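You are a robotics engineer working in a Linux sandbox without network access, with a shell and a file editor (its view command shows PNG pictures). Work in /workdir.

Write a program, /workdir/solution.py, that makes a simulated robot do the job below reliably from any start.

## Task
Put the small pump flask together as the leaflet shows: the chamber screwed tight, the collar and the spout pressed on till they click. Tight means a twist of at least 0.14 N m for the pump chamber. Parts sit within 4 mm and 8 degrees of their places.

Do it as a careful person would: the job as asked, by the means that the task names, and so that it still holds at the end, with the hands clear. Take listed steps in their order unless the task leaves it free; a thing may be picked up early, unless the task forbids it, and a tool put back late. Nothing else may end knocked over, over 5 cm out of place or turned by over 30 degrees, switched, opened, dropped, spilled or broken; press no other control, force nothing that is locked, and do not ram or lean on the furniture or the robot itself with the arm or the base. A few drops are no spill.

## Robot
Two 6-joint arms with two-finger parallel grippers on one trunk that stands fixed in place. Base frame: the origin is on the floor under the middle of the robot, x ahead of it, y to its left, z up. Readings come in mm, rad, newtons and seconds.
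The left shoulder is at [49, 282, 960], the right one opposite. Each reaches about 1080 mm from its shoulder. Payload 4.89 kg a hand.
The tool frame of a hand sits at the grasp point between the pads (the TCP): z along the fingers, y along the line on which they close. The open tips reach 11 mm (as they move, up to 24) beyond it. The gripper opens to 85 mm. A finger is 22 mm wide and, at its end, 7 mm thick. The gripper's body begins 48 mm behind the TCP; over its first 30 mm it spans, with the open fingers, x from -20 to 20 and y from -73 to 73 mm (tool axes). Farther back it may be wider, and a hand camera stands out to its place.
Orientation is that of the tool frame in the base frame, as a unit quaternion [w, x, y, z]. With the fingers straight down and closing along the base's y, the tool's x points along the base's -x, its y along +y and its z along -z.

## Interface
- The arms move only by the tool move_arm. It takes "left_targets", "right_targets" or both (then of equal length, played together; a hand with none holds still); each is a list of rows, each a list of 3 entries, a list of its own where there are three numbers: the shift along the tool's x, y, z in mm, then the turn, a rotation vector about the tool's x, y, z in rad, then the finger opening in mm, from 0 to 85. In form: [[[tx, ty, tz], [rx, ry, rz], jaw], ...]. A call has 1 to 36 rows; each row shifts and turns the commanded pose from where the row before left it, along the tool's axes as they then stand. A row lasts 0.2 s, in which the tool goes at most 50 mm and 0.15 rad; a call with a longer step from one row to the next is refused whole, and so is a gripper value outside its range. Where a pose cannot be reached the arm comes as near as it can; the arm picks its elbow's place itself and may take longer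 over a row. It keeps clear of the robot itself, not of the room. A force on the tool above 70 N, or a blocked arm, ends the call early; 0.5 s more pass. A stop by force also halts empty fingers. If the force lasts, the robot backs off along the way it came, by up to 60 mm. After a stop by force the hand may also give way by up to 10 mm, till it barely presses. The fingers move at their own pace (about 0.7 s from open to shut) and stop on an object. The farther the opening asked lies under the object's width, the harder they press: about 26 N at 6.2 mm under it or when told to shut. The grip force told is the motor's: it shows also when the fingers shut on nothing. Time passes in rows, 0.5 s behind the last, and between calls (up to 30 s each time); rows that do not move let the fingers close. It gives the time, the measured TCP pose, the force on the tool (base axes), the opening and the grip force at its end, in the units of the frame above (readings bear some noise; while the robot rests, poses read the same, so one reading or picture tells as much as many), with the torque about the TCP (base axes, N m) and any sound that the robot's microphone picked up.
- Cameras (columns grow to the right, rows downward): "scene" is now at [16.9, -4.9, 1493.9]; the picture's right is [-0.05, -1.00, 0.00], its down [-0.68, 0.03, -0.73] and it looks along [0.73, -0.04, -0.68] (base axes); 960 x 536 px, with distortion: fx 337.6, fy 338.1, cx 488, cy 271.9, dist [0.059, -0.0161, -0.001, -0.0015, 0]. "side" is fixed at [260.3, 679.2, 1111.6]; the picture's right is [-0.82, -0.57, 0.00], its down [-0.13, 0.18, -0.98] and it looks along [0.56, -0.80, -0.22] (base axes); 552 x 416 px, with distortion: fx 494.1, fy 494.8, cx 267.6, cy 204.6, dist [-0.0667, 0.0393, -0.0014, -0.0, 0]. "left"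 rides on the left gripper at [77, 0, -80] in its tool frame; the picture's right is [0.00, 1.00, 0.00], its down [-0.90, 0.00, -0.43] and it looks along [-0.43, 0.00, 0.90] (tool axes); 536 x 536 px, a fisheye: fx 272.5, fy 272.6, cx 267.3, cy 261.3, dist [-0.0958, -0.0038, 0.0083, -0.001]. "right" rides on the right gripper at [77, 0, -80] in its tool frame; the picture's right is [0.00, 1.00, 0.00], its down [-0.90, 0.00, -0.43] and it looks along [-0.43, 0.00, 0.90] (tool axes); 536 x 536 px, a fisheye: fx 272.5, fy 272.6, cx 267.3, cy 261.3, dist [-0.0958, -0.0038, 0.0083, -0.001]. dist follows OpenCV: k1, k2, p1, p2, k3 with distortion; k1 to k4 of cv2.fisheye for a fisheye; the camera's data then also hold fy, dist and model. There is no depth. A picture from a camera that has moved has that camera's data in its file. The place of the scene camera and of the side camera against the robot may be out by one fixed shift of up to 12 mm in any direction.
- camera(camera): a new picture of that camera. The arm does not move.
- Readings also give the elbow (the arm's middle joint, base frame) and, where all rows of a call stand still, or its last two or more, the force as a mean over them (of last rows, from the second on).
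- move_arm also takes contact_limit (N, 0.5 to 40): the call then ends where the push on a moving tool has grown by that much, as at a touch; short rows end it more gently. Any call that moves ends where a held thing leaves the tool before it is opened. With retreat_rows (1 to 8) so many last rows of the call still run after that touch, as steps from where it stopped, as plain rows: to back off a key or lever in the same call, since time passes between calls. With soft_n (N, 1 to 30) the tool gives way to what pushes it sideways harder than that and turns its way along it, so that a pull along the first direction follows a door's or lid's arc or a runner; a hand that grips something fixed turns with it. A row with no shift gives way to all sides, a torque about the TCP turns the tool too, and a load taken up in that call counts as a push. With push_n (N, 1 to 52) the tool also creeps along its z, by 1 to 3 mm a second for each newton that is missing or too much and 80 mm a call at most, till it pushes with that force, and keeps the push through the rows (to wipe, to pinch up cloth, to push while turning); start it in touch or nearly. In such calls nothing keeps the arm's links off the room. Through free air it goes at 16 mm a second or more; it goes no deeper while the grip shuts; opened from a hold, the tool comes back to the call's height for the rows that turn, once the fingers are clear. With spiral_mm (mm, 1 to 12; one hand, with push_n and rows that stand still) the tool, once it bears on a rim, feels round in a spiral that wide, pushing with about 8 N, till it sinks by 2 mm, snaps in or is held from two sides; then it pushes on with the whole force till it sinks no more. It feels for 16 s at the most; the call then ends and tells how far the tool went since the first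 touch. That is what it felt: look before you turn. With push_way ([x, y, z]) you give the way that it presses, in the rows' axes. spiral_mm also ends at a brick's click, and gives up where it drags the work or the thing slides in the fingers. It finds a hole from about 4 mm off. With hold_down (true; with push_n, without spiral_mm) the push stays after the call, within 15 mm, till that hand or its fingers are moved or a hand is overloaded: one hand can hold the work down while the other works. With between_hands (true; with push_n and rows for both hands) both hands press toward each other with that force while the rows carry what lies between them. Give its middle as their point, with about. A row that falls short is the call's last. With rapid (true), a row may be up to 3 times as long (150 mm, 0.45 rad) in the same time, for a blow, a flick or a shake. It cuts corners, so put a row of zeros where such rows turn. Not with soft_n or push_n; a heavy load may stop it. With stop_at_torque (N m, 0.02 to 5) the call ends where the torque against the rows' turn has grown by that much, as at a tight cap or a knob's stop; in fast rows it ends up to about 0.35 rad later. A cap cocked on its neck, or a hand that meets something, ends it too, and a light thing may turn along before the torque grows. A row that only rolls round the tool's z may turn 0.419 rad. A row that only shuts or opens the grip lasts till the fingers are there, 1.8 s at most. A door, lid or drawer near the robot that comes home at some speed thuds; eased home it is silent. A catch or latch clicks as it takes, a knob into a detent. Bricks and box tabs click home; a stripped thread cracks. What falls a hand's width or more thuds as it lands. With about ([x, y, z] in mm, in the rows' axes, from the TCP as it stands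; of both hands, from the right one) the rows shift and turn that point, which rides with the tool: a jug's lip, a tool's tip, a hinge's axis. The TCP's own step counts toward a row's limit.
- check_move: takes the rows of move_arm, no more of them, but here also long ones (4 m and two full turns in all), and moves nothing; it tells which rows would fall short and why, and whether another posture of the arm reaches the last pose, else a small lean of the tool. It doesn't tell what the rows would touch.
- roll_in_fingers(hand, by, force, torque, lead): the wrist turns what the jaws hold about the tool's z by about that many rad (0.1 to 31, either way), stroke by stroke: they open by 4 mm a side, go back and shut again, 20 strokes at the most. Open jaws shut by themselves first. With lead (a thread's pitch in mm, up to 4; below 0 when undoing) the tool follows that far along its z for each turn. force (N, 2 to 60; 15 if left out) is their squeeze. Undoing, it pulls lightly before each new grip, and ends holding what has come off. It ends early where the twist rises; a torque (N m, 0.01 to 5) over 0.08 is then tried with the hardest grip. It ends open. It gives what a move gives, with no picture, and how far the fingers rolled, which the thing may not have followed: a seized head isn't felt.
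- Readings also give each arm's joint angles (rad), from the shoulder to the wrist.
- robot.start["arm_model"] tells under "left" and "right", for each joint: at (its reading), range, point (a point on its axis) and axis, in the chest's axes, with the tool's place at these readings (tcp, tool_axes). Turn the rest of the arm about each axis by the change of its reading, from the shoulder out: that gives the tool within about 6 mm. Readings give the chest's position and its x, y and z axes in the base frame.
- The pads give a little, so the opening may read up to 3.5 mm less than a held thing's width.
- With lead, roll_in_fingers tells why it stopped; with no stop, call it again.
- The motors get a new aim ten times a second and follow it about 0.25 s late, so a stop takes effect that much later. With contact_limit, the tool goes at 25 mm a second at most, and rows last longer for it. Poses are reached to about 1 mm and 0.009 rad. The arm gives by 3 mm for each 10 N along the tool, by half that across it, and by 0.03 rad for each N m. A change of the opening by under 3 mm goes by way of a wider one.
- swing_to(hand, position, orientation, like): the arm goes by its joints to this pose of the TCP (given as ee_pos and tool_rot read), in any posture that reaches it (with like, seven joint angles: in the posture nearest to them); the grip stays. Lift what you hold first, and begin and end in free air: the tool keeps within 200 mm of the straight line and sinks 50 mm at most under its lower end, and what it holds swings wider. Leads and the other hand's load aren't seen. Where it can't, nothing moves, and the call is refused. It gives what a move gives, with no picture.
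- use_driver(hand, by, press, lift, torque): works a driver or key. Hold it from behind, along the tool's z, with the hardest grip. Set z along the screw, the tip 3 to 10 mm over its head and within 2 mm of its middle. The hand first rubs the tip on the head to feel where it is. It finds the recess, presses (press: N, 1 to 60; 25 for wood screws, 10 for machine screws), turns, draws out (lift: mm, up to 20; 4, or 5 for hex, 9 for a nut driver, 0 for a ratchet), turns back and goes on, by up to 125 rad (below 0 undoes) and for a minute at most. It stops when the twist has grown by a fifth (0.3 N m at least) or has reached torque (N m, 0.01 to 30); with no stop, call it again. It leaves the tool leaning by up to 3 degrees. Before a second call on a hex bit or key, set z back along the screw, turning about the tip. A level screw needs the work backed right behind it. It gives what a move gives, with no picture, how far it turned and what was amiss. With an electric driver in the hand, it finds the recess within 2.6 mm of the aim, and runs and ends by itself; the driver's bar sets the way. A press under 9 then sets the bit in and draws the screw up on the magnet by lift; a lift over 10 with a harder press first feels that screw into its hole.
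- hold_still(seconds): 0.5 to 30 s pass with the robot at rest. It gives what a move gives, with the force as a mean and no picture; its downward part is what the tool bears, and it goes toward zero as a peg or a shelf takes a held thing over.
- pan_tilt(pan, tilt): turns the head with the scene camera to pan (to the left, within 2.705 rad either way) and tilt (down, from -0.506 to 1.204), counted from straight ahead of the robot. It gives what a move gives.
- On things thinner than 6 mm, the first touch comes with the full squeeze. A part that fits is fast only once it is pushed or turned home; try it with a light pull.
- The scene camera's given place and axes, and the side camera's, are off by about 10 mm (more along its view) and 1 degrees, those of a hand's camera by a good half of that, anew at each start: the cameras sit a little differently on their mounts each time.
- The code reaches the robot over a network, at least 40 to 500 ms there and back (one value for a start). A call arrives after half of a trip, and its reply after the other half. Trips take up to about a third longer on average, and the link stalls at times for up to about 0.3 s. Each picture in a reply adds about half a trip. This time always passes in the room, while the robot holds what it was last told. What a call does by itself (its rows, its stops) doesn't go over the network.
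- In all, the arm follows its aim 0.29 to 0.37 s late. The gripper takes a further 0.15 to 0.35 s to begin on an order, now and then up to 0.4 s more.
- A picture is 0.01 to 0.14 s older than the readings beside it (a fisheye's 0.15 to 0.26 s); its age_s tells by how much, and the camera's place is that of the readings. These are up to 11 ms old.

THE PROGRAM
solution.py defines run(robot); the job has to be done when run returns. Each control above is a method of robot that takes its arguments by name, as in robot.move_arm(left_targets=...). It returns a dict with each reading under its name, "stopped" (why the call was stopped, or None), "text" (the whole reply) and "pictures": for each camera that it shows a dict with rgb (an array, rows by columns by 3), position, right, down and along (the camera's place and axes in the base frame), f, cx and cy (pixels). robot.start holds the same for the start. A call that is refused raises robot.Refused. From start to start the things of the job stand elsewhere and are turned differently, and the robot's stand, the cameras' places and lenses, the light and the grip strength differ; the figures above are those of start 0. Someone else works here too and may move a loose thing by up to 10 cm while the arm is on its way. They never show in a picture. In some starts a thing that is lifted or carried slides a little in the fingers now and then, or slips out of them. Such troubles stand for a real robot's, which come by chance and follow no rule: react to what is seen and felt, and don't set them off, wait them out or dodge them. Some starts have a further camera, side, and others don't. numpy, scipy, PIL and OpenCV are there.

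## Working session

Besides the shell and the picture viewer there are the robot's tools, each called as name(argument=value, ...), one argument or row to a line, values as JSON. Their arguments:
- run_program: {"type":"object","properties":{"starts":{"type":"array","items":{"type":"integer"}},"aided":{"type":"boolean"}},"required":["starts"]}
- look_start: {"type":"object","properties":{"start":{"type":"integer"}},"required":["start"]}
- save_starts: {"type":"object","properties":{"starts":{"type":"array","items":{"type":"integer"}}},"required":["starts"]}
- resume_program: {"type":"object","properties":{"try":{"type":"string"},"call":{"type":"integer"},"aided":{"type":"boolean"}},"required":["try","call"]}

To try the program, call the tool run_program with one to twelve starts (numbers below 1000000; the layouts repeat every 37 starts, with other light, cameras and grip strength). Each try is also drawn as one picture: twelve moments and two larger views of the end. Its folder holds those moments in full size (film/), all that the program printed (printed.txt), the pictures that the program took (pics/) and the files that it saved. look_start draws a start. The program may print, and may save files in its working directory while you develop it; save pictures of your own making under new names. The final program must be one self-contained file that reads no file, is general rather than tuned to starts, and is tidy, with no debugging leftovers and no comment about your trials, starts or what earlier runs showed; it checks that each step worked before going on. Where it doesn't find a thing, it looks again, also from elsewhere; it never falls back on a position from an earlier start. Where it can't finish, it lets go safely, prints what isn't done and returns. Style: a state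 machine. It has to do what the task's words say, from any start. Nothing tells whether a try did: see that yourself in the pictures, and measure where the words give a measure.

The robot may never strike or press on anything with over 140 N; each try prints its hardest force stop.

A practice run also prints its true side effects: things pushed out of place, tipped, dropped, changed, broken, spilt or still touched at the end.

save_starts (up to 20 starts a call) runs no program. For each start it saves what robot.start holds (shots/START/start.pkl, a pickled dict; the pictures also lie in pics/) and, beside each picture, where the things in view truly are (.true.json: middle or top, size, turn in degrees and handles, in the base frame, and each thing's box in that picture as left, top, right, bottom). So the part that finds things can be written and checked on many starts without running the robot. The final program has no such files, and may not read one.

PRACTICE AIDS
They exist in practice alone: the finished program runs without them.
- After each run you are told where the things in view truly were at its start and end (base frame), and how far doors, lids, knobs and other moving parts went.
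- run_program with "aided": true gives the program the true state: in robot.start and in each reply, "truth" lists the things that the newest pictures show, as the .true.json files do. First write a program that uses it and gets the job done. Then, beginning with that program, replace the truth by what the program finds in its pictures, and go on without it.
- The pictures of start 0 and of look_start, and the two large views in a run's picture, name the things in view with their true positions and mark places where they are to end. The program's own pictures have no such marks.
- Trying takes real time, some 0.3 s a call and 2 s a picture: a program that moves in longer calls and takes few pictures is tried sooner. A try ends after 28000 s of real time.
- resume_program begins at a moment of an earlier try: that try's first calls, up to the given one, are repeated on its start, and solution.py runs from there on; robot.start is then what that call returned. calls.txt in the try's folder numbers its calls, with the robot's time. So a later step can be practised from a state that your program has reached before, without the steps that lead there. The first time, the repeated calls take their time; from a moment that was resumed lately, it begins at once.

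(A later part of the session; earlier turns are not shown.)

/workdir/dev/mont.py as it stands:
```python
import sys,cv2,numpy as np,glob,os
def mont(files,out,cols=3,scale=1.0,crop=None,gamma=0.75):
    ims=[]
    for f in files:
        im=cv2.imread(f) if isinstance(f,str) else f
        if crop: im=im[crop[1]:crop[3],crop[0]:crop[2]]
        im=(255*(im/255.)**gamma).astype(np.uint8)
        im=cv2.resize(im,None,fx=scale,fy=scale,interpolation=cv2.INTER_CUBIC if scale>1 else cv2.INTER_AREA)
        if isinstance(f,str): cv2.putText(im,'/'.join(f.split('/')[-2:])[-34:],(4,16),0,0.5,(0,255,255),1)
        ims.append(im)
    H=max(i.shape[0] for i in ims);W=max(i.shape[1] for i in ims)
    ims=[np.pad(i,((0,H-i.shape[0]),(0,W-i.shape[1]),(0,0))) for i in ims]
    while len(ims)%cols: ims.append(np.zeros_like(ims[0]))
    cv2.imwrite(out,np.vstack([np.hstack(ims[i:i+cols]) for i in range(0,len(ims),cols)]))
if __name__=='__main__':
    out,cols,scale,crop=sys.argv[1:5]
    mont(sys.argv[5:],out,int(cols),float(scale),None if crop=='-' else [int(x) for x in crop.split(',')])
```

```bash
cd /workdir; awk '/== approach valve/,/== recover bellows/' runs/027_start114/log.txt | cut -c1-170 | head -150; grep NOTE runs/027_*/log.txt | cut -c1-150
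```

```text
== approach valve @177
   plan left [742.2 209.4 781.9] y-17 p20 cost 31
  #179 [394] l 1r  [812.5, 8.3, 992.6] y-37 p21 F [-0.4 -0.2  1.1] Tz 0.0 w 27.8  
  #180 [397] l 10r  [743.9, 209.4, 991.6] y-17 p20 F [-0.3  0.5  0.2] Tz 0.0 w 27.8  
  #181 pic 037_valve_approach
     seek valve 0.63 [751.5 206.5 747. ] y0 
   -> flask err [-0.2  0.2  0. ] y6 valve err [ 2.5 -0.5  0. ] cpu 0
== descend valve @181
  #182 [405] l 33r contact [743.1, 209.5, 836.5] y-17 p20 F [ 0.3 -0.2  0. ] Tz 0.01 w 27.8  
  #183 pic 038_valve_descend
     seek valve 0.53 [748.3 207.4 747. ] y0 
   -> flask err [-0.2  0.2  0. ] y6 valve err [-0.7  0.4  0. ] cpu 0
== grasp valve @183
  #184 [407] l 7r contact [741.3, 208.8, 812.2] y-17 p20 F [ 0.3  0.  -0.1] Tz -0.01 w 27.8  
  #185 [410] l 13r contact [741.4, 209.7, 780.8] y-17 p20 F [-0.   0.3 -0.1] Tz -0.01 w 27.8  
  #186 [412] l 3r  [741.4, 209.7, 780.8] y-17 p20 F [-0.   0.   0.1] Tz 0.02 w 14.0  
  #187 pic 039_valve_grasp
  #188 [415] l 7r  [742.1, 209.8, 797.1] y-17 p20 F [ 0.2  0.1 -0.1] Tz -0.01 w 14.0  
  #189 [416] l 5r  [741.9, 209.2, 841.5] y-17 p20 F [ 0.9 -1.3  0.6] Tz -0.02 w 14.0  
   -> flask err [-0.2  0.2  0. ] y6 valve err [-0.4 -0.3 -0.3] cpu 0
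== carry valve @189
  #191 [419] l 9r  [741.5, 210.6, 1001.5] y-17 p20 F [-0.3  0.2  0.7] Tz -0.01 w 14.0  
  #192 [422] l 10r  [808.9, 9.9, 999.6] y-29 p20 F [ 0.3 -0.4  0.2] Tz 0.02 w 14.0  
  #193 pic 040_valve_carry
     seek flask 0.43 [815.1   6.4 740. ] y165 
   -> flask err [-0.4  0.5  0. ] y-1 valve err [-0.   0.1 -0.2] cpu 0
== aim valve @193
  #194 [424] l 3r  [808.8, 9.9, 1001.4] y-29 p20 F [-0.5  0.1  0. ] Tz -0.01 w 14.0  
  #195 [427] l 12r contact [809.2, 9.0, 957.6] y-29 p20 F [0.1 0.2 0.2] Tz -0.01 w 14.0  
  #196 [428] l 4r contact [809.0, 10.1, 956.8] y-29 p20 F [-0.1 -0.3  0.1] Tz -0.02 w 14.0  
  #197 pic 041_valve_aim
     seek flask 0.55 [815.    6.4 740. ] y165 
  #198 [433] l 17r contact [809.2, 10.6, 971.0] y-28 p20 F [ 0.1  0.  -0.1] Tz 0.03 w 14.0  
   -> flask err [-0.5  0.5  0. ] y-1 valve err [ -0.8  -0.1 -18. ] cpu 0
== insert valve @198
  #199 [437] l 18r contact [809.0, 11.0, 949.7] y-28 p20 F [-0.2  0.4 -0.2] Tz 0.0 w 14.0  
NOTE valve: it found nothing to sit on
== recover valve @199
  #200 [441] l 15r contact [808.6, 10.7, 994.2] y-28 p20 F [-0.2  0.7 -0.4] Tz 0.01 w 14.0  
== carry valve @200
  #202 [442] l 2r  [808.6, 10.7, 1019.6] y-28 p20 F [ 0.2 -0.2 -0.5] Tz -0.01 w 14.0  
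  #203 [443] l 3r  [808.7, 9.6, 1019.6] y-29 p20 F [ 0.1 -0.1 -0.2] Tz -0.02 w 14.0  
  #204 pic 042_valve_carry
     seek flask 0.47 [815.3   6.1 740. ] y165 
   -> flask err [-0.2  0.2  0. ] y-1 valve err [11.5 -6.5 -9.3] tilt 1 cpu 0
== aim valve @204
  #205 [446] l 5r  [814.2, 7.9, 1015.5] y-29 p2 F [-1.6  0.9  1. ] Tz 0.0 w 14.0  
  #206 [449] l 12r contact [813.6, 8.8, 969.8] y-29 p2 F [-0.1 -0.2  0.1] Tz 0.0 w 14.0  
  #207 [450] l 3r contact [812.8, 6.8, 970.9] y-29 p2 F [ 0.   0.2 -0.3] Tz -0.02 w 14.0  
  #208 pic 043_valve_aim
     seek flask 0.47 [815.1   6.1 740. ] y165 
  #209 [452] l 5r contact [814.0, 7.9, 968.1] y-29 p4 F [-0.  -0.2  0.3] Tz 0.02 w 14.0  
   -> flask err [-0.4  0.1  0. ] y-1 valve err [  4.1  -2.1 -12.1] tilt 24 cpu 0
== insert valve @209
  #210 [457] l 18r contact [814.2, 7.2, 951.0] y-29 p4 F [ 0.1 -0.4  0.3] Tz -0.05 w 14.0 the force on the tool changed by as much 
== release valve @210
  #211 [458] l 3r  [814.2, 7.2, 951.0] y-29 p4 F [ 0.2 -0.1  0. ] Tz -0.03 w 23.5  
  #212 [461] l 9r  [813.1, 7.5, 998.3] y-29 p4 F [-0.3  0.3 -0.1] Tz 0.0 w 23.5  
== check valve @212
  #213 pic 044_valve_check
     seek flask 0.43 [814.9   6.  740. ] y165 
     seek valve 0.38 [813.    6.4 907. ] y165 
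   -> flask err [-0.6  0.1  0. ] y-1 TRUE [ 12.5   2.  164. ] 90 flask yaw -104.0 cpu 0
== approach spring @213
  #214 [465] l 16r  [601.1, 327.3, 1062.3] y-0 p10 F [-0.6  0.4 -0.2] Tz 0.02 w 23.5  
   plan right [688.7 -97.8 785.6] y27 p20 cost 31
  #216 [468] r 11r  [688.6, -98.8, 990.1] y27 p20 F [ 0.5  0.3 -0. ] Tz 0.0 w 38.1  
  #217 pic 045_spring_approach
     seek spring 0.36 [694.3 -95.4 740. ] y-0 
   -> flask err [-0.6  0.1  0. ] y-1 spring err [-0.7 -1.4  0. ] cpu 0
== descend spring @217
  #218 [476] r 32r contact [688.6, -98.9, 841.5] y27 p20 F [ 0.1 -0.1  0.1] Tz 0.01 w 38.1  
  #219 pic 046_spring_descend
     seek spring 0.39 [693.5 -95.1 740. ] y-0 
   -> flask err [-0.6  0.1  0. ] y-1 spring err [-1.5 -1.1  0. ] cpu 0
== grasp spring @219
  #220 [478] r 8r contact [687.6, -97.1, 815.6] y27 p20 F [ 0.3 -0.1 -0.3] Tz -0.01 w 38.1  
  #221 [482] r 13r contact [687.1, -99.2, 785.7] y27 p20 F [0.2 0.1 0.1] Tz -0.02 w 38.1  
  #222 [484] r 3r  [687.0, -99.2, 785.7] y27 p20 F [0.1 0.1 0. ] Tz -0.01 w 23.9  
  #223 pic 047_spring_grasp
  #224 [486] r 7r  [687.0, -99.4, 801.0] y27 p20 F [-0.1 -0.1  0.1] Tz 0.0 w 23.9  
  #225 [488] r 5r  [686.9, -98.3, 845.2] y27 p20 F [ 0.1 -1.2 -1. ] Tz -0.01 w 23.9  
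   -> flask err [-0.6  0.1  0. ] y-1 spring err [-1.7 -0.8  0.5] cpu 0
== carry spring @225
  #227 [491] r 9r  [686.8, -98.4, 1013.6] y27 p20 F [ 0.8  0.2 -0.1] Tz 0.0 w 23.9  
  #228 [493] r 8r  [808.7, 0.6, 1014.6] y29 p20 F [ 0.3 -0.1 -0. ] Tz -0.01 w 23.9  
  #229 pic 048_spring_carry
     seek flask 0.38 [815.   6. 740.] y167 
   -> flask err [-0.5  0.   0. ] y1 spring err [-2.2 -0.8 -0.1] cpu 0
== aim spring @229
  #230 [495] r 3r  [808.6, 2.9, 1012.3] y29 p21 F [0.1 0.2 0.1] Tz 0.0 w 23.9  
  #231 [497] r 9r contact [808.8, 2.7, 978.2] y29 p21 F [-0.2 -0.2 -0.5] Tz -0.03 w 23.9  
  #232 [499] r 3r contact [808.8, 2.7, 978.3] y29 p21 F [ 0.2  0.1 -0. ] Tz 0.01 w 23.9  
  #233 pic 049_spring_aim
     seek flask 0.34 [815.1   6.1 740. ] y167 
  #234 [501] r 6r contact [808.7, 1.8, 973.5] y30 p21 F [0.1 0.1 0. ] Tz 0.0 w 23.9  
   -> flask err [-0.4  0.1  0. ] y1 spring err [-1.8 -0.2 -0.2] tilt 1 cpu 0
== insert spring @234
  #235 [504] r 26r contact [809.1, 2.4, 965.5] y30 p21 F [-0.1 -0.4  1.4] Tz 0.03 w 23.9 the force on the tool changed by as much 
  #236 [505] r 3r push_wa,push_n [809.1, 2.4, 965.2] y30 p21 F [ 0.2 -0.1  3.3] Tz -0.02 w 23.9  
NOTE [505] MOVED valve [828.0, 8.0, 913.0] -134.0 -> [827.0, 12.0, 914.0] -93.0 97
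  #237 [522] r 3r push_wa,push_n,spiral_ [810.8, 2.5, 962.1] y31 p22 F [-0.1 -0.   5.6] Tz 0.01 w 23.8  {'the right tool went since the first touch': [1.6, 0.2, -2.9]}
NOTE spring: it did not go in
== recover spring @237
NOTE [522] MOVED valve [827.0, 12.0, 914.0] -93.0 -> [826.0, 13.0, 913.0] -115.0 90
  #238 [526] r 15r contact [811.2, 1.0, 1003.6] y30 p21 F [ 0.1  0.  -0.8] Tz -0.01 w 23.8  
== carry spring @238
  #240 [527] r 1r  [811.5, 0.9, 1012.5] y30 p21 F [0.1 0.5 0.1] Tz 0.03 w 23.8  
  #241 [528] r 3r  [809.2, 2.9, 1014.1] y29 p21 F [-0.2 -0.3  0. ] Tz 0.02 w 23.8  
  #242 pic 050_spring_carry
     seek flask 0.39 [815.3   6.  740. ] y167 
   -> flask err [-0.2  0.   0. ] y1 spring err [ 0.3 -0.7  1.8] tilt 12 cpu 0
== aim spring @242
  #243 [530] r 3r  [809.5, 3.6, 1014.0] y29 p13 F [-0.2 -0.  -0.5] Tz -0.02 w 23.8  
  #244 [533] r 10r contact [811.9, 2.6, 978.7] y29 p13 F [-0.1  0.1  0.1] Tz -0.02 w 23.8  
  #245 [534] r 3r contact [809.9, 3.9, 978.9] y29 p13 F [-0.2  0.1 -0.3] Tz 0.02 w 23.8  
  #246 pic 051_spring_aim
     seek flask 0.37 [815.2   6.3 740. ] y167 
  #247 [537] r 7r contact [811.2, 4.0, 974.1] y30 p11 F [-0.3 -0.   0.1] Tz 0.01 w 23.8  
   -> flask err [-0.3  0.3  0. ] y1 spring err [-2.  -0.5  0.4] tilt 2 cpu 0
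== insert spring @247
  #248 [540] r 27r contact [811.2, 5.3, 965.3] y29 p11 F [ 0.1 -0.5  0.5] Tz 0.01 w 23.8 the force on the tool changed by as much 
  #249 [541] r 3r push_wa,push_n [810.7, 3.6, 965.0] y30 p11 F [-0.6  0.6  3.1] Tz 0.0 w 23.8  
NOTE [541] MOVED valve [827.0, 12.0, 913.0] -119.0 -> [831.0, 13.0, 913.0] -154.0 78
  #250 [550] r 3r push_wa,push_n,spiral_ [808.7, 1.5, 952.3] y28 p10 F [-0.6 -0.1  5. ] Tz -0.05 w 23.8 it sank and bears again, or is held from {'the right tool went sin
== release spring @250
  #251 [552] r 3r  [808.9, 1.8, 951.8] y28 p10 F [ 0.3  1.2 -0.8] Tz 0.01 w 32.5  
  #252 [555] r 9r  [809.2, 1.5, 1001.5] y28 p10 F [-0.1 -0.1  0.3] Tz 0.01 w 32.5  
== check spring @252
  #253 pic 052_spring_check
     seek flask 0.39 [815.1   6.1 740. ] y167 
     seek spring 0.35 [815.1   4.5 906. ] y167 
   -> flask err [-0.3  0.1  0. ] y1 TRUE [ -1.5  -2.  166. ] 0 flask yaw -104.0 cpu 0
== approach bellows @253
   plan right [ 851.3 -137.   787.9] y65 p20 cost 44
  #255 [558] r 9r  [852.5, -137.6, 1000.9] y65 p20 F [-0.2 -0.5 -0. ] Tz -0.01 w 63.5  
  #256 pic 053_bellows_approach
     seek bellows 0.51 [ 853.7 -131.9  740. ] y0 
   -> flask err [-0.3  0.1  0. ] y1 bellows err [-0.3  0.1  0. ] cpu 0
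== descend bellows @256
  #257 [565] r 34r contact [847.9, -137.1, 842.7] y65 p20 F [0.  0.4 0.1] Tz 0.0 w 63.5  
  #258 pic 054_bellows_descend
     seek bellows 0.51 [ 853.7 -131.7  740. ] y-0 
   -> flask err [-0.3  0.1  0. ] y1 bellows err [-0.3  0.3  0. ] cpu 0
== grasp bellows @258
  #259 [568] r 8r contact [852.1, -137.1, 818.1] y65 p20 F [ 0.1  0.1 -0. ] Tz -0.02 w 63.5  
  #260 [571] r 13r contact [851.2, -137.0, 787.3] y65 p20 F [ 0.1 -0.   0.2] Tz 0.05 w 63.5  
  #261 [573] r 3r  [851.2, -137.0, 787.4] y65 p20 F [ 0.  -0.2  0.1] Tz 0.01 w 49.0  
  #262 pic 055_bellows_grasp
  #263 [576] r 7r  [850.7, -137.1, 802.7] y65 p20 F [ 0.1 -0.1 -0.2] Tz 0.01 w 49.0  
runs/027_start111/log.txt:NOTE siphon: it slipped out of the fingers
runs/027_start111/log.txt:NOTE spring: the fingers did not get hold of it
runs/027_start111/log.txt:NOTE spout: it is never where it seemed to be
runs/027_start111/log.txt:NOTE The flask is together.
runs/027_start112/log.txt:NOTE valve: the flask has moved
runs/027_start112/log.txt:NOTE plunger: it slipped out of the fingers
runs/027_start112/log.txt:NOTE plunger: it lies farther off
runs/027_start112/log.txt:NOTE spout: the fingers did not get hold of it
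runs/027_start112/log.txt:NOTE spout: it has moved
runs/027_start112/log.txt:NOTE The flask is together.
runs/027_start113/log.txt:NOTE valve: the flask has moved
runs/027_start113/log.txt:NOTE The flask is together.
runs/027_start114/log.txt:NOTE chamber: the fingers did not get hold of it
runs/027_start114/log.txt:NOTE valve: it found nothing to sit on
runs/027_start114/log.txt:NOTE [505] MOVED valve [828.0, 8.0, 913.0] -134.0 -> [827.0, 12.0, 914.0] -93.0 97
runs/027_start114/log.txt:NOTE spring: it did not go in
runs/027_start114/log.txt:NOTE [522] MOVED valve [827.0, 12.0, 914.0] -93.0 -> [826.0, 13.0, 913.0] -115.0 90
runs/027_start114/log.txt:NOTE [541] MOVED valve [827.0, 12.0, 913.0] -119.0 -> [831.0, 13.0, 913.0] -154.0 78
runs/027_start114/log.txt:NOTE bellows: it did not go in
runs/027_start114/log.txt:NOTE bellows: it did not go in
runs/027_start114/log.txt:NOTE bellows: it did not go in
runs/027_start114/log.txt:NOTE bellows: it did not go in
runs/027_start114/log.txt:NOTE bellows: it did not go in
runs/027_start114/log.txt:NOTE bellows: it did not go in
runs/027_start114/log.txt:NOTE bellows: it did not go in
runs/027_start114/log.txt:NOTE bellows: it did not go in
runs/027_start114/log.txt:NOTE bellows: it did not go in
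runs/027_start114/log.txt:NOTE bellows: it did not go in
runs/027_start114/log.txt:NOTE Not fitted: bellows, plunger, collar, spout
runs/027_start115/log.txt:NOTE spring: the fingers did not get hold of it
runs/027_start115/log.txt:NOTE plunger: it slipped out of the fingers
runs/027_start115/log.txt:NOTE The flask is together.
runs/027_start116/log.txt:NOTE valve: the flask has moved
runs/027_start116/log.txt:NOTE spout: it is never where it seemed to be
runs/027_start116/log.txt:NOTE spout: it is never where it seemed to be
runs/027_start116/log.txt:NOTE The flask is together.
runs/027_start117/log.txt:NOTE siphon: the flask has moved
runs/027_start117/log.txt:NOTE chamber: the flask has moved
runs/027_start117/log.txt:NOTE [327] MOVED flask [870.0, 6.0, 817.0] -92.0 -> [864.0, 0.0, 817.0] -107.0 0
runs/027_start117/log.txt:NOTE valve: the flask has moved
runs/027_start117/log.txt:NOTE The flask is together.
runs/027_start118/log.txt:NOTE The flask is together.
runs/027_start119/log.txt:NOTE The flask is together.
runs/027_start120/log.txt:NOTE The flask is together.
runs/027_start39/log.txt:NOTE spring: it slipped out of the fingers
runs/027_start39/log.txt:NOTE The flask is together.
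runs/027_start44/log.txt:NOTE valve: the flask has moved
runs/027_start44/log.txt:NOTE plunger: the fingers did not get hold of it
runs/027_start44/log.txt:NOTE The flask is together.
```

```bash
cd /workdir; cat src/c_see.py src/d_find.py
```

```text
# --------------------------------------------------------------------------------------
# Seeing

class View:
    """A picture of a hand camera. The mount says how the camera truly sits on the hand."""
    DIRECTIONS = 12

    def __init__(self, picture, tcp, opening, mount):
        self.lens = picture
        self.image = cv2.GaussianBlur(picture["rgb"].astype(np.float32), (0, 0), 0.7)
        stated = np.array([picture["right"], picture["down"], picture["along"]]).T
        self.tcp, self.tool_axes = np.array(tcp, float), Rotation.from_matrix(stated @ CAMERA_AXES.T).as_matrix()
        self.tints = {}
        self.set_mount(mount)
        self.free = self.free_pixels(opening)

    def free_pixels(self, opening):
        """The part of the fisheye's circle that the gripper does not cover."""
        height, width = self.image.shape[:2]
        free = cv2.circle(np.zeros((height, width), np.uint8), (width // 2, height // 2), width // 2 - 12, 1, -1)
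        for low, high in gripper_boxes(opening):
            pixels = self.project(self.tcp + lattice(low, high, 4) @ self.tool_axes.T)
            cv2.fillConvexPoly(free, cv2.convexHull(np.rint(pixels).astype(np.int32)), 0)
        return free

    def set_mount(self, mount):
        axes = self.tool_axes @ CAMERA_AXES
        self.eye = self.tcp + self.tool_axes @ CAMERA_ON_TOOL + axes @ mount[:3]
        self.axes = axes @ turned(mount[3:])

    def project(self, points):
        x, y, z = np.moveaxis((points - self.eye.astype(points.dtype)) @ self.axes.astype(points.dtype), -1, 0)
        radius = np.sqrt(x * x + y * y) + 1e-6
        angle = np.arctan2(radius, z)
        lens, square = self.lens, angle * angle
        k1, k2, k3, k4 = map(float, lens["dist"])
        scale = angle * (1 + square * (k1 + square * (k2 + square * (k3 + square * k4)))) / radius
        return np.stack([lens["cx"] + lens["f"] * scale * x, lens["cy"] + lens["fy"] * scale * y], -1)

    def pixel_index(self, points):
        """Where the points lie in the flattened picture."""
        height, width = self.image.shape[:2]
        pixel = (self.project(points) + 0.5).astype(np.int32)
        return pixel[..., 1].clip(0, height - 1) * width + pixel[..., 0].clip(0, width - 1)

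    def sees(self, points, others=()):
        seen = self.free.ravel()[self.pixel_index(points)] > 0
        for thing in others:
            seen &= ~thing.hides(points, self.eye)
        return seen

    def normals(self, points, along):
        step = self.project(points + 0.1 * along) - self.project(points)
        return step[:, ::-1] * (1, -1) / np.linalg.norm(step, axis=1, keepdims=True)

    def edges_of(self, thing, others=(), pixels=3.0):
        """The visible points on a thing's edges, and the edges' normals in the picture."""
        spacing = pixels * np.linalg.norm(thing.place - self.eye) / self.lens["f"]
        points, along = thing.outline(self.eye, spacing)
        seen = self.sees(points, others)
        return points[seen], self.normals(points[seen], along[seen])

    @cached_property
    def edge_maps(self):
        """For each direction of the normal, how clear an edge each pixel shows (0 to 1)."""
        tone = 100 * np.log(self.image + 25)
        across, down = (cv2.Sobel(tone, cv2.CV_32F, *order) / 8 for order in ((1, 0), (0, 1)))
        xx, xy, yy = ((a * b).sum(2).ravel() for a, b in ((across, across), (across, down), (down, down)))
        turns = [heading(180 * k / self.DIRECTIONS).tolist() for k in range(self.DIRECTIONS)]
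        steep = np.sqrt([np.abs(c * c * xx + 2 * c * s * xy + s * s * yy) for c, s, _ in turns])
        return (steep - 1.5 * np.roll(steep, self.DIRECTIONS // 2, 0)).clip(0) / (steep + 4)

    @cached_property
    def clutter(self):
        return cv2.blur(self.edge_maps.max(0).reshape(self.free.shape), (7, 7)).ravel()

    def match(self, points, normals, tint=None):
        """For each point, how clearly an edge with that normal passes through it, plus its tint."""
        index = self.pixel_index(points)
        direction = np.rint(np.arctan2(normals[:, 1], normals[:, 0]) * self.DIRECTIONS / math.pi).astype(int)
        merit = self.edge_maps[direction % self.DIRECTIONS, index]
        return merit + self.tinted(tint)[index].clip(0, 0.4) if tint else merit

    def tinted(self, tint):
        if tint not in self.tints:
            self.tints[tint] = (self.image @ np.float32(tint) / (self.image.sum(2) + 40)).ravel()
        return self.tints[tint]

    def wood_round(self, places):
        """How clearly each place lies in the middle of a wooden stand (0 to 1)."""
        inside, outside = (np.median(self.tinted(WOOD_TINT)[self.pixel_index(places[:, None] + radius * HALO)], axis=1)
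                           for radius in (22, 55))
        return (10 * (inside - outside)).clip(0, 1)

    def nearest_edges(self, points, normals, reach):
        """Where each point's edge lies along its normal, in pixels, and how clear it is (0 to 1)."""
        pixels = self.project(points)
        offsets = np.arange(-reach - 1, reach + 1.01, 0.5)
        across = (pixels[:, None] + offsets[:, None] * normals[:, None]).astype(np.float32)
        line = cv2.remap(self.image, across[..., 0], across[..., 1], cv2.INTER_CUBIC)
        steep = np.linalg.norm(line[:, 2:] - line[:, :-2], axis=2)
        before, here, after = steep[:, :-2], steep[:, 1:-1], steep[:, 2:]
        merit = here * (here >= before) * (here > after) * np.exp(-(offsets[2:-2] / reach) ** 2)
        best = np.arange(len(points)), merit.argmax(1)
        bend = np.minimum(before[best] - 2 * here[best] + after[best], -1e-6)
        offset = offsets[2:-2][best[1]] + np.clip(0.25 * (before[best] - after[best]) / bend, -0.5, 0.5)
        floor = 0.06 * (line.mean((1, 2)) + 25)
        return (pixels * normals).sum(1) + offset, (merit[best] > 0) * here[best] / (here[best] + floor)


def adjust(scene, start, spread, reaches=(3.0, 2.0, 1.5)):
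    """Changes some numbers till the edges of a scene lie on those of the pictures.

    scene(numbers) gives (view, thing, things in front) for every sighting. The spread says how
    far each number may lie from zero. Returns the numbers and the share of edges that agree.
    """
    numbers, spread = np.array(start, float), np.array(spread, float)
    agreement = 0.0
    for reach in reaches:
        targets = []
        for view, thing, others in scene(numbers):
            points, normals = view.edges_of(thing, others)
            found = view.nearest_edges(points, normals, reach) if len(points) else (np.zeros(0), np.zeros(0))
            targets.append((thing.own(points), normals, *found))
        clarity = np.concatenate([target[3] for target in targets])
        if len(clarity) < 12:
            return numbers, 0.0

        def misses(trial):
            return np.concatenate([(view.project(thing.place + points @ thing.axes.T) * normals).sum(1) - edge
                                   for (view, thing, _), (points, normals, edge, _) in zip(scene(trial), targets)])

        miss = misses(numbers)
        slope = np.array([misses(numbers + 0.01 * unit) - miss for unit in np.eye(len(numbers))]).T / 0.01
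        change = np.zeros(len(numbers))
        for _ in range(6):
            weight = clarity ** 2 / (1 + ((miss + slope @ change) / (0.35 * reach)) ** 2) ** 2
            change = -np.linalg.solve(slope.T @ (weight[:, None] * slope) + np.diag(spread ** -2),
                                      slope.T @ (weight * miss) + numbers * spread ** -2)
        numbers = numbers + change
        agreement = np.mean(clarity * np.exp(-(miss + slope @ change) ** 2))
    scene(numbers)
    return numbers, agreement


def sweep(view, thing, shifts, others=(), tile=80.0):
    """How well the picture shows the thing after each of many shifts; nan where it can't tell.

    Its edges count for it, and clutter round about counts against it. The pale siphon counts
    double over its stand.
    """
    shape = thing.shape
    tops = thing.place + shape.height * thing.axes[:, 2] + shifts
    tiles = np.floor((shifts - shifts.min(0)) / tile) @ (1e4, 1e2, 1)
    seen = np.linalg.norm(tops - view.eye, axis=1) < 450
    if tiles.any():
        seen &= view.sees(tops, others)
    ring = shape.height / 2 * thing.axes[:, 2] + (shape.radius + 16) * HALO
    scores = np.full(len(shifts), np.nan)
    for number in np.unique(tiles[seen]):
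        chosen = seen & (tiles == number)
        sample = thing.moved(shifts[chosen].mean(0))
        rest = np.float32(thing.place + shifts[chosen] - sample.place)[:, None]
        points, along = sample.outline(view.eye, max(2.5, shape.radius / 4))
        free = view.sees(points, others)
        if free.sum() > 0.35 * len(free):
            points, along = points[free], along[free]
            on, off = (view.clutter[view.pixel_index(np.float32(spots) + rest)]
                       for spots in (points[::3], sample.place + ring))
            edges = view.match(np.float32(points) + rest, view.normals(points, along), shape.tint)
            scores[chosen] = edges.mean(1) + on.mean(1) / 4 - np.median(off, axis=1) / 2
    if shape is SHAPES["siphon"] and thing.is_upright and thing.place[2] < TABLE_Z + 20:
        scores[seen] *= 1 + view.wood_round(thing.place + shifts[seen])
    return scores


def consensus(scores):
    """The mean over the views that can tell, lowered where those are few."""
    scores = np.array(scores)
    return np.nansum(scores, 0) / (np.isfinite(scores).sum(0) + len(scores) / 8)


def grid(x_range, y_range, step):
    x, y = np.meshgrid(np.arange(*x_range, step), np.arange(*y_range, step), indexing="ij")
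    return np.stack([x, y, np.zeros_like(x)], -1)


def around(place, reach, step):
    return grid((place[0] - reach, place[0] + reach), (place[1] - reach, place[1] + reach), step)


def standing(name):
    """A thing as it stands on the table or in its holder, at the origin's x and y."""
    return Thing(SHAPES[name], UP * (TABLE_Z + HOLDER_LIFT.get(name, 0)))


def fallen(name):
    """A part in each of the ways in which it can lie on the table."""
    return [Thing(SHAPES[name], UP, turned(turn)).lying(UP) for turn in HANDLING[name][2]]


def refined(views, thing, others=()):
    """A thing after the small shift and turn on the level that suit its edges best."""
    def placed(numbers):
        return thing.moved((*numbers[:2], 0), (0, 0, numbers[2]), thing.heart)

    return placed(adjust(lambda numbers: [(view, placed(numbers), others) for view in views],
                         np.zeros(3), (5, 5, 1e-3 if thing.spins else 10))[0])


def best_turn(views, thing, others):
    """Turns a thing about its upright axis to where what sticks out from it shows best."""
    shape, core = thing.shape, Thing(thing.shape.core, thing.place)
    rings = ([ring for ring in rings if ring[-1] != 0] for rings in (shape.tubes, shape.rims))
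    limbs = Thing(Shape(*rings, shape.boxes, shape.rods), thing.place, thing.axes)

    def score(turn):
        turned_limbs = limbs.moved(0, (0, 0, turn))
        merits = np.concatenate([view.match(*view.edges_of(turned_limbs, [core, *others])) for view in views])
        return merits.sum() / (len(merits) + 20) + 0.06 * math.exp(-(turn / 15) ** 2)

    return thing.moved(0, (0, 0, max(range(-180, 180, 3), key=score)))


def search(views, thing, places, others=()):
    """Which of the places suits a thing best; returns it there and its score.

    Where two suit about as well, the place that it has now is preferred.
    """
    shifts = places.reshape(-1, 3) - thing.heart * (1, 1, 0)
    if not (thing.is_upright or thing.spins):
        return search_lying(views, thing, shifts, others)
    core = thing if thing.shape.is_round else Thing(thing.shape.core, thing.place)
    scores = consensus([sweep(view, core, shifts, others) for view in views])
    merits = scores * (1 + 0.3 * np.exp(-(shifts ** 2).sum(1) / 9))
    if core is thing:
        return refined(views, thing.moved(shifts[merits.argmax()]), others), scores[merits.argmax()]
    finds, least = [(thing, 0.0)], max((0.5 if thing.shape.boxes else 0.8) * merits.max(), 0.05)
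    while merits.max() > least and len(finds) < 8:
        shift = shifts[merits.argmax()]
        merits[np.linalg.norm(shifts - shift, axis=1) < 10] = 0
        found = refined(views, best_turn(views, thing.moved(shift), others), others)
        finds.append((found, score_of(views, found, others)))
    return max(finds, key=lambda find: find[1])


def search_lying(views, thing, shifts, others):
    """The best of the shifts and of all turns for a thing that lies on its side, and its score."""
    def ranked(thing, shifts, turns):
        poses = [thing.moved(0, (0, 0, turn), thing.heart) for turn in turns]
        scores = [consensus([sweep(view, pose, shifts, others) for view in views]) for pose in poses]
        order = np.argsort([-score.max() for score in scores])
        return [poses[number].moved(shifts[scores[number].argmax()]) for number in order]

    nudges = around((0, 0), 4.5, 1.5).reshape(-1, 3)
    finds = [refined(views, ranked(rough, nudges, range(-12, 13, 3))[0], others)
             for rough in ranked(thing, shifts, range(0, 360, 4 if thing.shape.height > 100 else 20))[:4]]
    return max(((found, score_of(views, found, others)) for found in finds),
               key=lambda find: find[1] * (1 if find[0].differs(thing) else 1.1))


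def best_of(views, poses, places, others):
    """Searches for a thing in each of its poses; the first is preferred where two suit about as well."""
    finds = [search(views, pose, places, others)[0] for pose in poses]
    finds = [(found, score_of(views, found, others)) for found in finds]
    return max(finds, key=lambda find: find[1] * (1.1 if find is finds[0] else 1))


def score_of(views, thing, others=()):
    return consensus([sweep(view, thing, np.zeros((1, 3)), others) for view in views])[0]


def right_way_round(views, thing, marks):
    """A part as it is or end for end, whichever shows its marks more clearly on the side that faces the eye."""
    def merits(view, pose):
        points, normals = view.edges_of(replace(pose, shape=marks), [pose])
        outward, ray = pose.own(points) * (1, 1, 0), pose.own(view.eye) - pose.own(points)
        facing = (outward * ray).sum(1) > 0.2 * np.linalg.norm(outward, axis=1) * np.linalg.norm(ray, axis=1)
        return view.match(points, normals)[facing]

    return max(thing, thing.end_for_end,
               key=lambda pose: np.hstack([0, *(merits(view, pose) for view in views)]).mean())


def clear_of(places, radius, things):
    """Those of the places where a thing of this radius has room to stand."""
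    places = places.reshape(-1, 3)
    for thing in things:
        for x, y, other_radius, _ in np.unique(thing.footprint * (1, 1, 1, 0), axis=0):
            places = places[np.hypot(places[:, 0] - x, places[:, 1] - y) > other_radius + min(radius, 20) - 6]
    return places


def lumps(views, shape, places, others, count=4):
    """Those places of a 4 mm grid where something of about this size stands out most from the table."""
    spots, maps = places.reshape(-1, 3) + (TABLE_Z + 8) * UP, []
    for view in views:
        pixels = view.pixel_index(spots)
        seen = view.sees(spots, others) & (np.linalg.norm(spots - view.eye, axis=1) < 450)
        seen = cv2.erode(seen.reshape(places.shape[:2]).astype(np.uint8), None).ravel()
        odd = view.clutter[pixels] + (view.tinted(shape.tint)[pixels].clip(0, 1) if shape.tint else 0)
        maps.append(np.where(seen, odd, np.nan))
    odd = consensus(maps) * on_open_table(spots)
    odd = cv2.GaussianBlur(odd.reshape(places.shape[:2]), (0, 0), shape.radius / 5, borderType=cv2.BORDER_CONSTANT)
    found = []
    for _ in range(count):
        found.append(spots[odd.argmax()] * (1, 1, 0))
        odd[np.linalg.norm(places - found[-1], axis=2) < 35] = 0
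    return found


def on_open_table(places):
    x, y, _ = places.T
    back = np.where(y > LEAFLET_Y, LEAFLET_X + 10, TABLE_X[1])
    return (TABLE_X[0] < x) & (x < back) & (TABLE_Y[0] < y) & (y < TABLE_Y[1] - 18)


def fit_held(view, thing, pinch):
    """Where a held thing is now, which may have slid down or swung about the line of the pads."""
    hinge = view.tool_axes[:, 1]
    slides = np.arange(-20.0, 5.1)
    swings = np.arange(-24.0, 24.1, 2.0)
    scores = np.nan_to_num([sweep(view, thing.moved(0, swing * hinge, pinch), slides[:, None] * UP)
                            for swing in swings])
    merits = scores * (1 + 0.2 * np.exp(-(slides / 2) ** 2) + 0.4 / (1 + (swings[:, None] / 4) ** 2))
    swing, slide = np.unravel_index(merits.argmax(), merits.shape)

    def placed(numbers):
        return thing.moved(numbers[:3] + slides[slide] * UP, (numbers[3] + swings[swing]) * hinge, pinch)

    return placed(adjust(lambda numbers: [(view, placed(numbers), ())], np.zeros(4), (0.3, 0.3, 1.5, 1.0))[0])


def track_plain_parts(views):
    """Finds the plainest parts in views whose mounts are not known yet.

    Returns, for each part, where each view on its own puts it.
    """
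    places = grid(TABLE_X, TABLE_Y, 3.0)
    shifts, size = places.reshape(-1, 3), places.shape[:2]
    disc = cv2.getStructuringElement(cv2.MORPH_ELLIPSE, (11, 11))
    maps = {name: [sweep(view, standing(name), shifts).reshape(size) for view in views] for name in PLAIN_PARTS}
    totals = {name: consensus([scores * 0 + cv2.dilate(np.nan_to_num(scores), disc) for scores in maps[name]])
              for name in PLAIN_PARTS}
    tracks = {}
    while totals:
        name = max(totals, key=lambda name: totals[name].max())
        away = np.linalg.norm(places - shifts[totals.pop(name).argmax()], axis=2)
        totals = {other: total * (away > 40) for other, total in totals.items()}
        near = [np.nan_to_num(scores) * (away < 30) for scores in maps[name]]
        tracks[name] = {view: refined([view], standing(name).moved(shifts[scores.argmax()]))
                        for view, scores in zip(views, near) if scores.max() > 0.25}
    return tracks


def rough_mount(views, tracks):
    """The mount with which one camera's views come nearest to agreeing on the tracked parts."""
    bundles = []
    for track in tracks.values():
        tops = {view: track[view].place + UP * track[view].shape.height for view in views if view in track}
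        bundles.append([(view, view.axes.T @ (top - view.eye), top[2]) for view, top in tops.items()])

    def scatter(mount):
        misses = [mount / MOUNT_SPREAD]
        for view in views:
            view.set_mount(mount)
        for bundle in bundles:
            rays = [(view.eye, view.axes @ ray, height) for view, ray, height in bundle]
            spots = [(eye + ray * (height - eye[2]) / ray[2])[:2] for eye, ray, height in rays]
            misses += [one - other for i, one in enumerate(spots) for other in spots[:i]]
        return np.concatenate(misses)

    mount = least_squares(scatter, np.zeros(6), loss="soft_l1").x
    mount = least_squares(scatter, mount, loss="cauchy").x
    scatter(mount)
    return mount


def fine_mount(views, things, mount):
    """The mount with which one camera's views agree on the things' edges, and how well they do."""
    things = {name: Thing(thing.shape.core, thing.place) for name, thing in things.items()}
    in_front = {name: [things["flask"]] if name != "flask" and "flask" in things else [] for name in things}
    sightings = [(view, name) for view in views for name, thing in things.items()
                 if np.linalg.norm(thing.place - view.eye) < 400
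                 and search([view], thing, around(thing.place, 6, 2), in_front[name])[1] > LEAST_SCORE[name]]
    names = sorted({name for _, name in sightings})
    if len(sightings) < 8:
        return mount, 0.0

    def scene(numbers):
        for view in views:
            view.set_mount(numbers[:6])
        shifts = dict(zip(names, numbers[6:].reshape(-1, 2)))
        now = {name: things[name].moved((*shift, 0)) for name, shift in shifts.items()}
        return [(view, now[name], in_front[name]) for view, name in sightings]

    numbers, agreement = adjust(scene, [*mount, *[0, 0] * len(names)], [*MOUNT_SPREAD, *[5, 5] * len(names)],
                                (4.0, 3.0, 2.0, 1.5, 1.5))
    return numbers[:6], agreement
```

```bash
cd /workdir; cat dev/wrap.py; cat dev/show.py; cat dev/lib.py; ls dev
```

```text
# ======================================== development wrapper
import builtins, pickle, time, traceback
LOG = open('log.txt', 'w')
np.set_printoptions(precision=1, suppress=True, linewidth=250)
def log(*a): builtins.print(*a, file=LOG, flush=True)
class Proxy:
    def __init__(s, robot):
        s.r = robot; s.Refused = robot.Refused; s.truth = {}; s.n = 0; s.calls = 0; s.job = None; s.state = ''; s.clock = 0; s.start = s.take(dict(robot.start))
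    def take(s, r):
        for x in r.pop('truth', None) or []:
            k = x['name'].split()[-1]; o = s.truth.get(k)
            if k in SHAPES:
                if o and s.job and s.job.to_do and not (k == s.job.part.name and s.state not in ('survey', 'approach', 'descend', 'none')) and (np.linalg.norm(np.subtract(o['centre'], x['centre'])) > 8 or abs(o['tilt'] - x['tilt']) > 5):
                    k in ('gasket', 'siphon', 'valve', 'spring', 'bellows', 'plunger', 'collar', 'chamber') and k not in [q.name for q in s.job.to_do] and s.truth['flask']['yaw'] is not None and s.state in ('screw', 'release') or log('NOTE [%.0f] MOVED' % s.clock, k, o['centre'], o['yaw'], '->', x['centre'], x['yaw'], x['tilt'])
                s.truth[k] = x
        s.clock = r.get('clock', s.clock); return r
    def true(s, n):
        t = s.truth[n]; P = np.array([*t['centre'][:2], t['foot_top_z'][0]], float); yaw = 0
        if n == 'flask': P -= 18.5 * heading(t['yaw']); yaw = t['yaw'] - 90
        if n == 'spout': yaw = t['yaw'] - 90; P -= 20.5 * heading(yaw)
        return P, yaw, t['tilt']
    def move_arm(s, **k):
        s.calls += 1; r = s.take(s.r.move_arm(**k)); h = 'left' if 'left_targets' in k else 'right'
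        extra = {a: b for a, b in r.items() if a == 'heard' or 'reach' in a or 'went' in a}
        w, x, y, z = r[h + '_tool_rot']; A = Rotation.from_quat([x, y, z, w]).as_matrix()
        log(f"  #{s.calls} [{r['clock']:.0f}] {h[0]} {len(k[h+'_targets'])}r", ','.join(a[:7] for a in k if 'targ' not in a), r[h + '_ee_pos'], 'y%.0f p%.0f' % (tool_yaw(A), math.degrees(math.acos(min(1, -A[2, 2])))), 'F', np.array(r.get(h + '_mean force', r[h + '_ft_force'])), 'Tz', r[h + '_torque'][2], 'w', r[h + '_gripper_width'], (r['stopped'] or '').split('): ')[-1][:40], extra or '')
        return r
    def check_move(s, **k):
        s.calls += 1; r = s.r.check_move(**k)
        if any('short' in a for a in r): log('  #%d check' % s.calls, r['text'][:110].replace('\n', ' '))
        return r
    def hold_still(s, **k): s.calls += 1; return s.take(s.r.hold_still(**k))
    def camera(s, camera):
        s.calls += 1; r = s.take(s.r.camera(camera=camera)); s.n += 1; j = s.job
        name = '%03d_%s_%s' % (s.n, j.part.name, s.state); log('  #%d pic' % s.calls, name)
        pickle.dump(dict(r['pictures'][camera], hand=camera, truth=dict(s.truth), mount=j.arm.mount, readings={camera + '_ee_pos': j.arm.tcp, camera + '_gripper_width': j.arm.opening}, things={n: (t.place, t.axes) for n, t in j.things.items()}, held=(j.arm.held.place, j.arm.held.axes) if j.arm.load else None), open(name + '.pkl', 'wb'))
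        return r
SNAPS = {}
def enc(v):
    if isinstance(v, Thing): return ('T', [n for n in SHAPES if SHAPES[n].tubes[0] == v.shape.tubes[0]][0], v.place, v.axes)
    if isinstance(v, dict): return {k: enc(x) for k, x in v.items()}
    if isinstance(v, Arm): return ('A', v.side)
    if isinstance(v, (Grasp, Progress)): return ('C', type(v).__name__, enc(v.__dict__))
    return v
def dec(v):
    if isinstance(v, tuple) and v and isinstance(v[0], str) and v[0] == 'T': return Thing(SHAPES[v[1]], v[2], v[3])
    if isinstance(v, dict): return {k: dec(x) for k, x in v.items()}
    if isinstance(v, tuple) and v and isinstance(v[0], str) and v[0] == 'A': return JOB.arms[v[1] == 'left']
    if isinstance(v, tuple) and v and isinstance(v[0], str) and v[0] == 'C': return globals()[v[1]](**dec(v[2]))
    return v
def snap(j):
    d = {k: enc(v) for k, v in j.__dict__.items() if k not in ('robot', 'arms', 'arm', 'to_do', 'flask_shape') and not callable(v)}
    return pickle.dumps(dict(d=d, arms=[{k: enc(v) for k, v in a.__dict__.items() if k != 'robot'} for a in j.arms], arm=j.arms.index(j.arm), left=len(j.to_do), truth=j.robot.truth, calls=j.robot.calls))
def unsnap(j, b):
    s = pickle.loads(b); j.__dict__.update(dec(s['d'])); j.arm = j.arms[s['arm']]; j.to_do = list(PARTS[len(PARTS) - s['left']:]); j.robot.truth = s['truth']; j.robot.calls = s['calls']
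    for a, d in zip(j.arms, s['arms']): a.__dict__.update(dec(d)); a.sounds = j.sounds
    for part in PARTS[:len(PARTS) - s['left']]: j.flask_shape = j.flask_shape.topped(SHAPES[part.name], part.seat)
    if 'flask' in j.things: j.things['flask'].shape = j.flask_shape
def traced(name):
    f = getattr(Job, name)
    def g(j, *a):
        p = j.robot; p.state = name; part = j.part.name if j.to_do else ''; log('==', name, part, '@%d' % p.calls); t0 = time.process_time()
        SNAPS[p.calls, name] = snap(j); pickle.dump(SNAPS, open('snaps.pickle', 'wb'))
        try: return f(j, *a)
        finally:
            out = []
            for n, t in [*j.things.items(), *([(part, j.arm.held)] if j.arm.load else [])]:
                if name == 'survey' or n in ('flask', part):
                    if n in p.truth:
                        P, yaw, tilt = p.true(n); out.append('%s err %s%s%s' % (n, t.place - P, '' if t.shape.is_round else ' y%.0f' % wrap(t.yaw - yaw), ' tilt %d' % tilt if tilt else ''))
                    else: out.append('%s at %s y%.0f' % (n, t.place, t.yaw))
            if name == 'examine' and part in p.truth: out.append('TRUE %s tilt %s' % (p.truth[part]['centre'], p.truth[part]['tilt']))
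            if name == 'check' and part in p.truth: out.append('TRUE %s %s flask yaw %s' % (p.true(part)[0] - p.true('flask')[0], p.truth[part]['tilt'], p.truth['flask']['yaw']))
            if name in ('survey', 'examine', 'approach', 'descend', 'grasp', 'carry', 'aim', 'check', 'set_down'): log('   ->', *out, 'cpu %.0f' % (time.process_time() - t0))
            if name == 'survey': log('   mounts', *[a.mount for a in j.arms])
    setattr(Job, name, g)
for _n in 'survey examine approach descend grasp carry set_down aim insert screw release check inspect recover give_up finish'.split():
    if hasattr(Job, _n): traced(_n)
_search = search
def search(views, thing, places, others=()):
    f, sc = _search(views, thing, places, others)
    if sys._getframe(1).f_code.co_name in ('<listcomp>', 'best_of', 'check', 'find', 'confirm', 'find_astray'): log('     seek', [n for n in SHAPES if SHAPES[n].tubes[0] == thing.shape.tubes[0]][0], '%.2f' % sc, f.place, 'y%.0f' % f.yaw, '' if f.is_upright else 'axis %s' % f.axes[:, 2])
    return f, sc
import sys
_choose = Job.choose_grasp
def choose(j):
    g = _choose(j); place, axes = g.load.tool_for(j.things[j.part.name])
    log('   plan', g.arm.side, place, 'y%.0f p%.0f' % (tool_yaw(axes), math.degrees(math.asin(-axes[2, 0]))), 'cost %.0f' % g.cost, *(['goal', g.goal.place, 'y%.0f' % g.goal.yaw, g.goal.axes[:, 2]] if g.goal else []))
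    return g
Job.choose_grasp = choose
def print(*a):
    log('NOTE', *a)
    if sys.exc_info()[0] and issubclass(sys.exc_info()[0], ValueError): log('NOTE CRASH', traceback.format_exc())
    if str(a[0]).startswith(('Not', 'The flask is')): builtins.print(*a)
def run(robot):
    p = Proxy(robot)
    if 'RESUME' in globals():
        p.start = dict(p.start); [p.start.setdefault(f'{h}_{k}', v) for h in ('left', 'right') for k, v in dict(tool_rot=[0, 0, 1, 0], ee_pos=[0, 0, 0], ft_force=[0, 0, 0], torque=[0, 0, 0], gripper_width=85).items()]
    global JOB; JOB = p.job = j = Job(p)
    if 'RESUME' in globals():
        unsnap(j, RESUME[1]); j.survey = lambda: (j.__dict__.pop('survey'), getattr(j, RESUME[0]))[1]
        if 'STOP_AT' in globals(): setattr(j, STOP_AT, lambda: None)
    try: p.job.run()
    except Exception: log('NOTE CRASH', traceback.format_exc()); raise
import sys; sys.path.insert(0,'/workdir/dev')
exec(open('/workdir/dev/lib.py').read())
# show.py out size files...   (crop round the truth of the part in the name)
ims=[]
size=int(sys.argv[2])
for f in sys.argv[3:]:
    p=load(f); v=view_of(f,p['mount']); n=os.path.basename(f).split('_')[1]
    if size>=500:
        im=(255*(v.lens['rgb'][:,:,::-1]/255.)**0.7).astype(np.uint8).copy(); cv2.putText(im, f[-28:-4], (3, 12), 0, 0.4, (0, 255, 255))
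    else:
        t=true_thing(v.truth,n); im=draw(v,[],zoom=400/size,size=size,at=v.project(np.array(v.truth[n]['centre'],float)))
    ims.append(im)
k=3 if size<500 else 2
while len(ims)%k: ims.append(ims[0]*0)
cv2.imwrite('/workdir/v/'+sys.argv[1]+'.png',np.vstack([np.hstack(ims[i:i+k]) for i in range(0,len(ims),k)]))
import glob, pickle, sys, os, time
for f in ('a_head', 'b_shapes', 'c_see', 'd_find'):
    if os.path.exists(f'/workdir/src/{f}.py'): exec(compile(open(f'/workdir/src/{f}.py').read(), f, 'exec'))
np.set_printoptions(precision=2, suppress=True, linewidth=200)
from mont import mont
def load(f): return pickle.load(open(f, 'rb'))
def view_of(f, mount=np.zeros(6)):
    p = load(f); v = View(p, p['readings'][p['hand'] + '_ee_pos'], p['readings'][p['hand'] + '_gripper_width'], mount); v.name = f; v.truth = p.get('truth'); v.hand = p['hand']; return v
def true_thing(tr, n):
    t = tr[n]; P = np.array([*t['centre'][:2], t['foot_top_z'][0]], float); yaw = 0
    if n == 'flask': P -= 18.5 * heading(t['yaw']); yaw = t['yaw'] - 90
    if n == 'spout': yaw = t['yaw'] - 90; P -= 20.5 * heading(yaw)
    return Thing(SHAPES[n], P, spin(yaw))
def draw(v, things, zoom=2.5, size=150, at=None, others=()):
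    c = v.project(things[0].place + things[0].axes[:, 2] * things[0].shape.tubes[-1][3] * 0.8) if at is None else at
    x0, y0 = c - size / 2
    M = np.array([[zoom, 0, -zoom * x0], [0, zoom, -zoom * y0]])
    im = cv2.warpAffine(np.ascontiguousarray(v.lens['rgb'][:, :, ::-1]), M, (int(size * zoom),) * 2, flags=cv2.INTER_CUBIC)
    im = (255 * (im / 255.) ** 0.7).astype(np.uint8)
    for t in things:
        P, N = v.edges_of(t, [o for o in [*things, *others] if o is not t], 4)
        for p in v.project(P): cv2.circle(im, tuple(np.rint((p - (x0, y0)) * zoom * 16).astype(int).tolist()), 14, (0, 255, 0), -1, cv2.LINE_AA, 4)
    cv2.putText(im, v.name[-28:-4], (3, 12), 0, 0.4, (0, 255, 255)); return im
aided13.py
base.py
base2.py
best.pk
chsets.pickle
chsets2.pickle
e1.py
e10.py
e11.py
e12.py
e13.py
e14.py
e15.py
e16.py
e17.py
e18.py
e19.py
e2.py
e20.py
e21.py
e22.py
e23.py
e3.py
e30.py
e31.py
e32.py
e33.py
e4.py
e40.py
e41.py
e42.py
e43.py
e44.py
e45.py
e46.py
e47.py
e48.py
e49.py
e5.py
e50.py
e51.py
e52.py
e53.py
e54.py
e55.py
e6.py
e60.py
e61.py
e62.py
e63.py
e64.py
e65.py
e66.py
e67.py
e7.py
e8.py
e9.py
ed.py
ex.py
falls.py
final.py
fs.py
geo.py
ik.py
lib.py
m1.py
mont.py
mounts.pkl
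mounts012.pkl
sc.py
show.py
show2.py
story.py
sv.py
v1.py
wrap.py
```

```bash
cd /workdir; export OMP_NUM_THREADS=1; R=runs/027_start114; python dev/show.py a 160 $R/039*.pkl $R/040*.pkl $R/041*.pkl $R/042*.pkl $R/043*.pkl $R/044*.pkl
```

```text
(no output)
```

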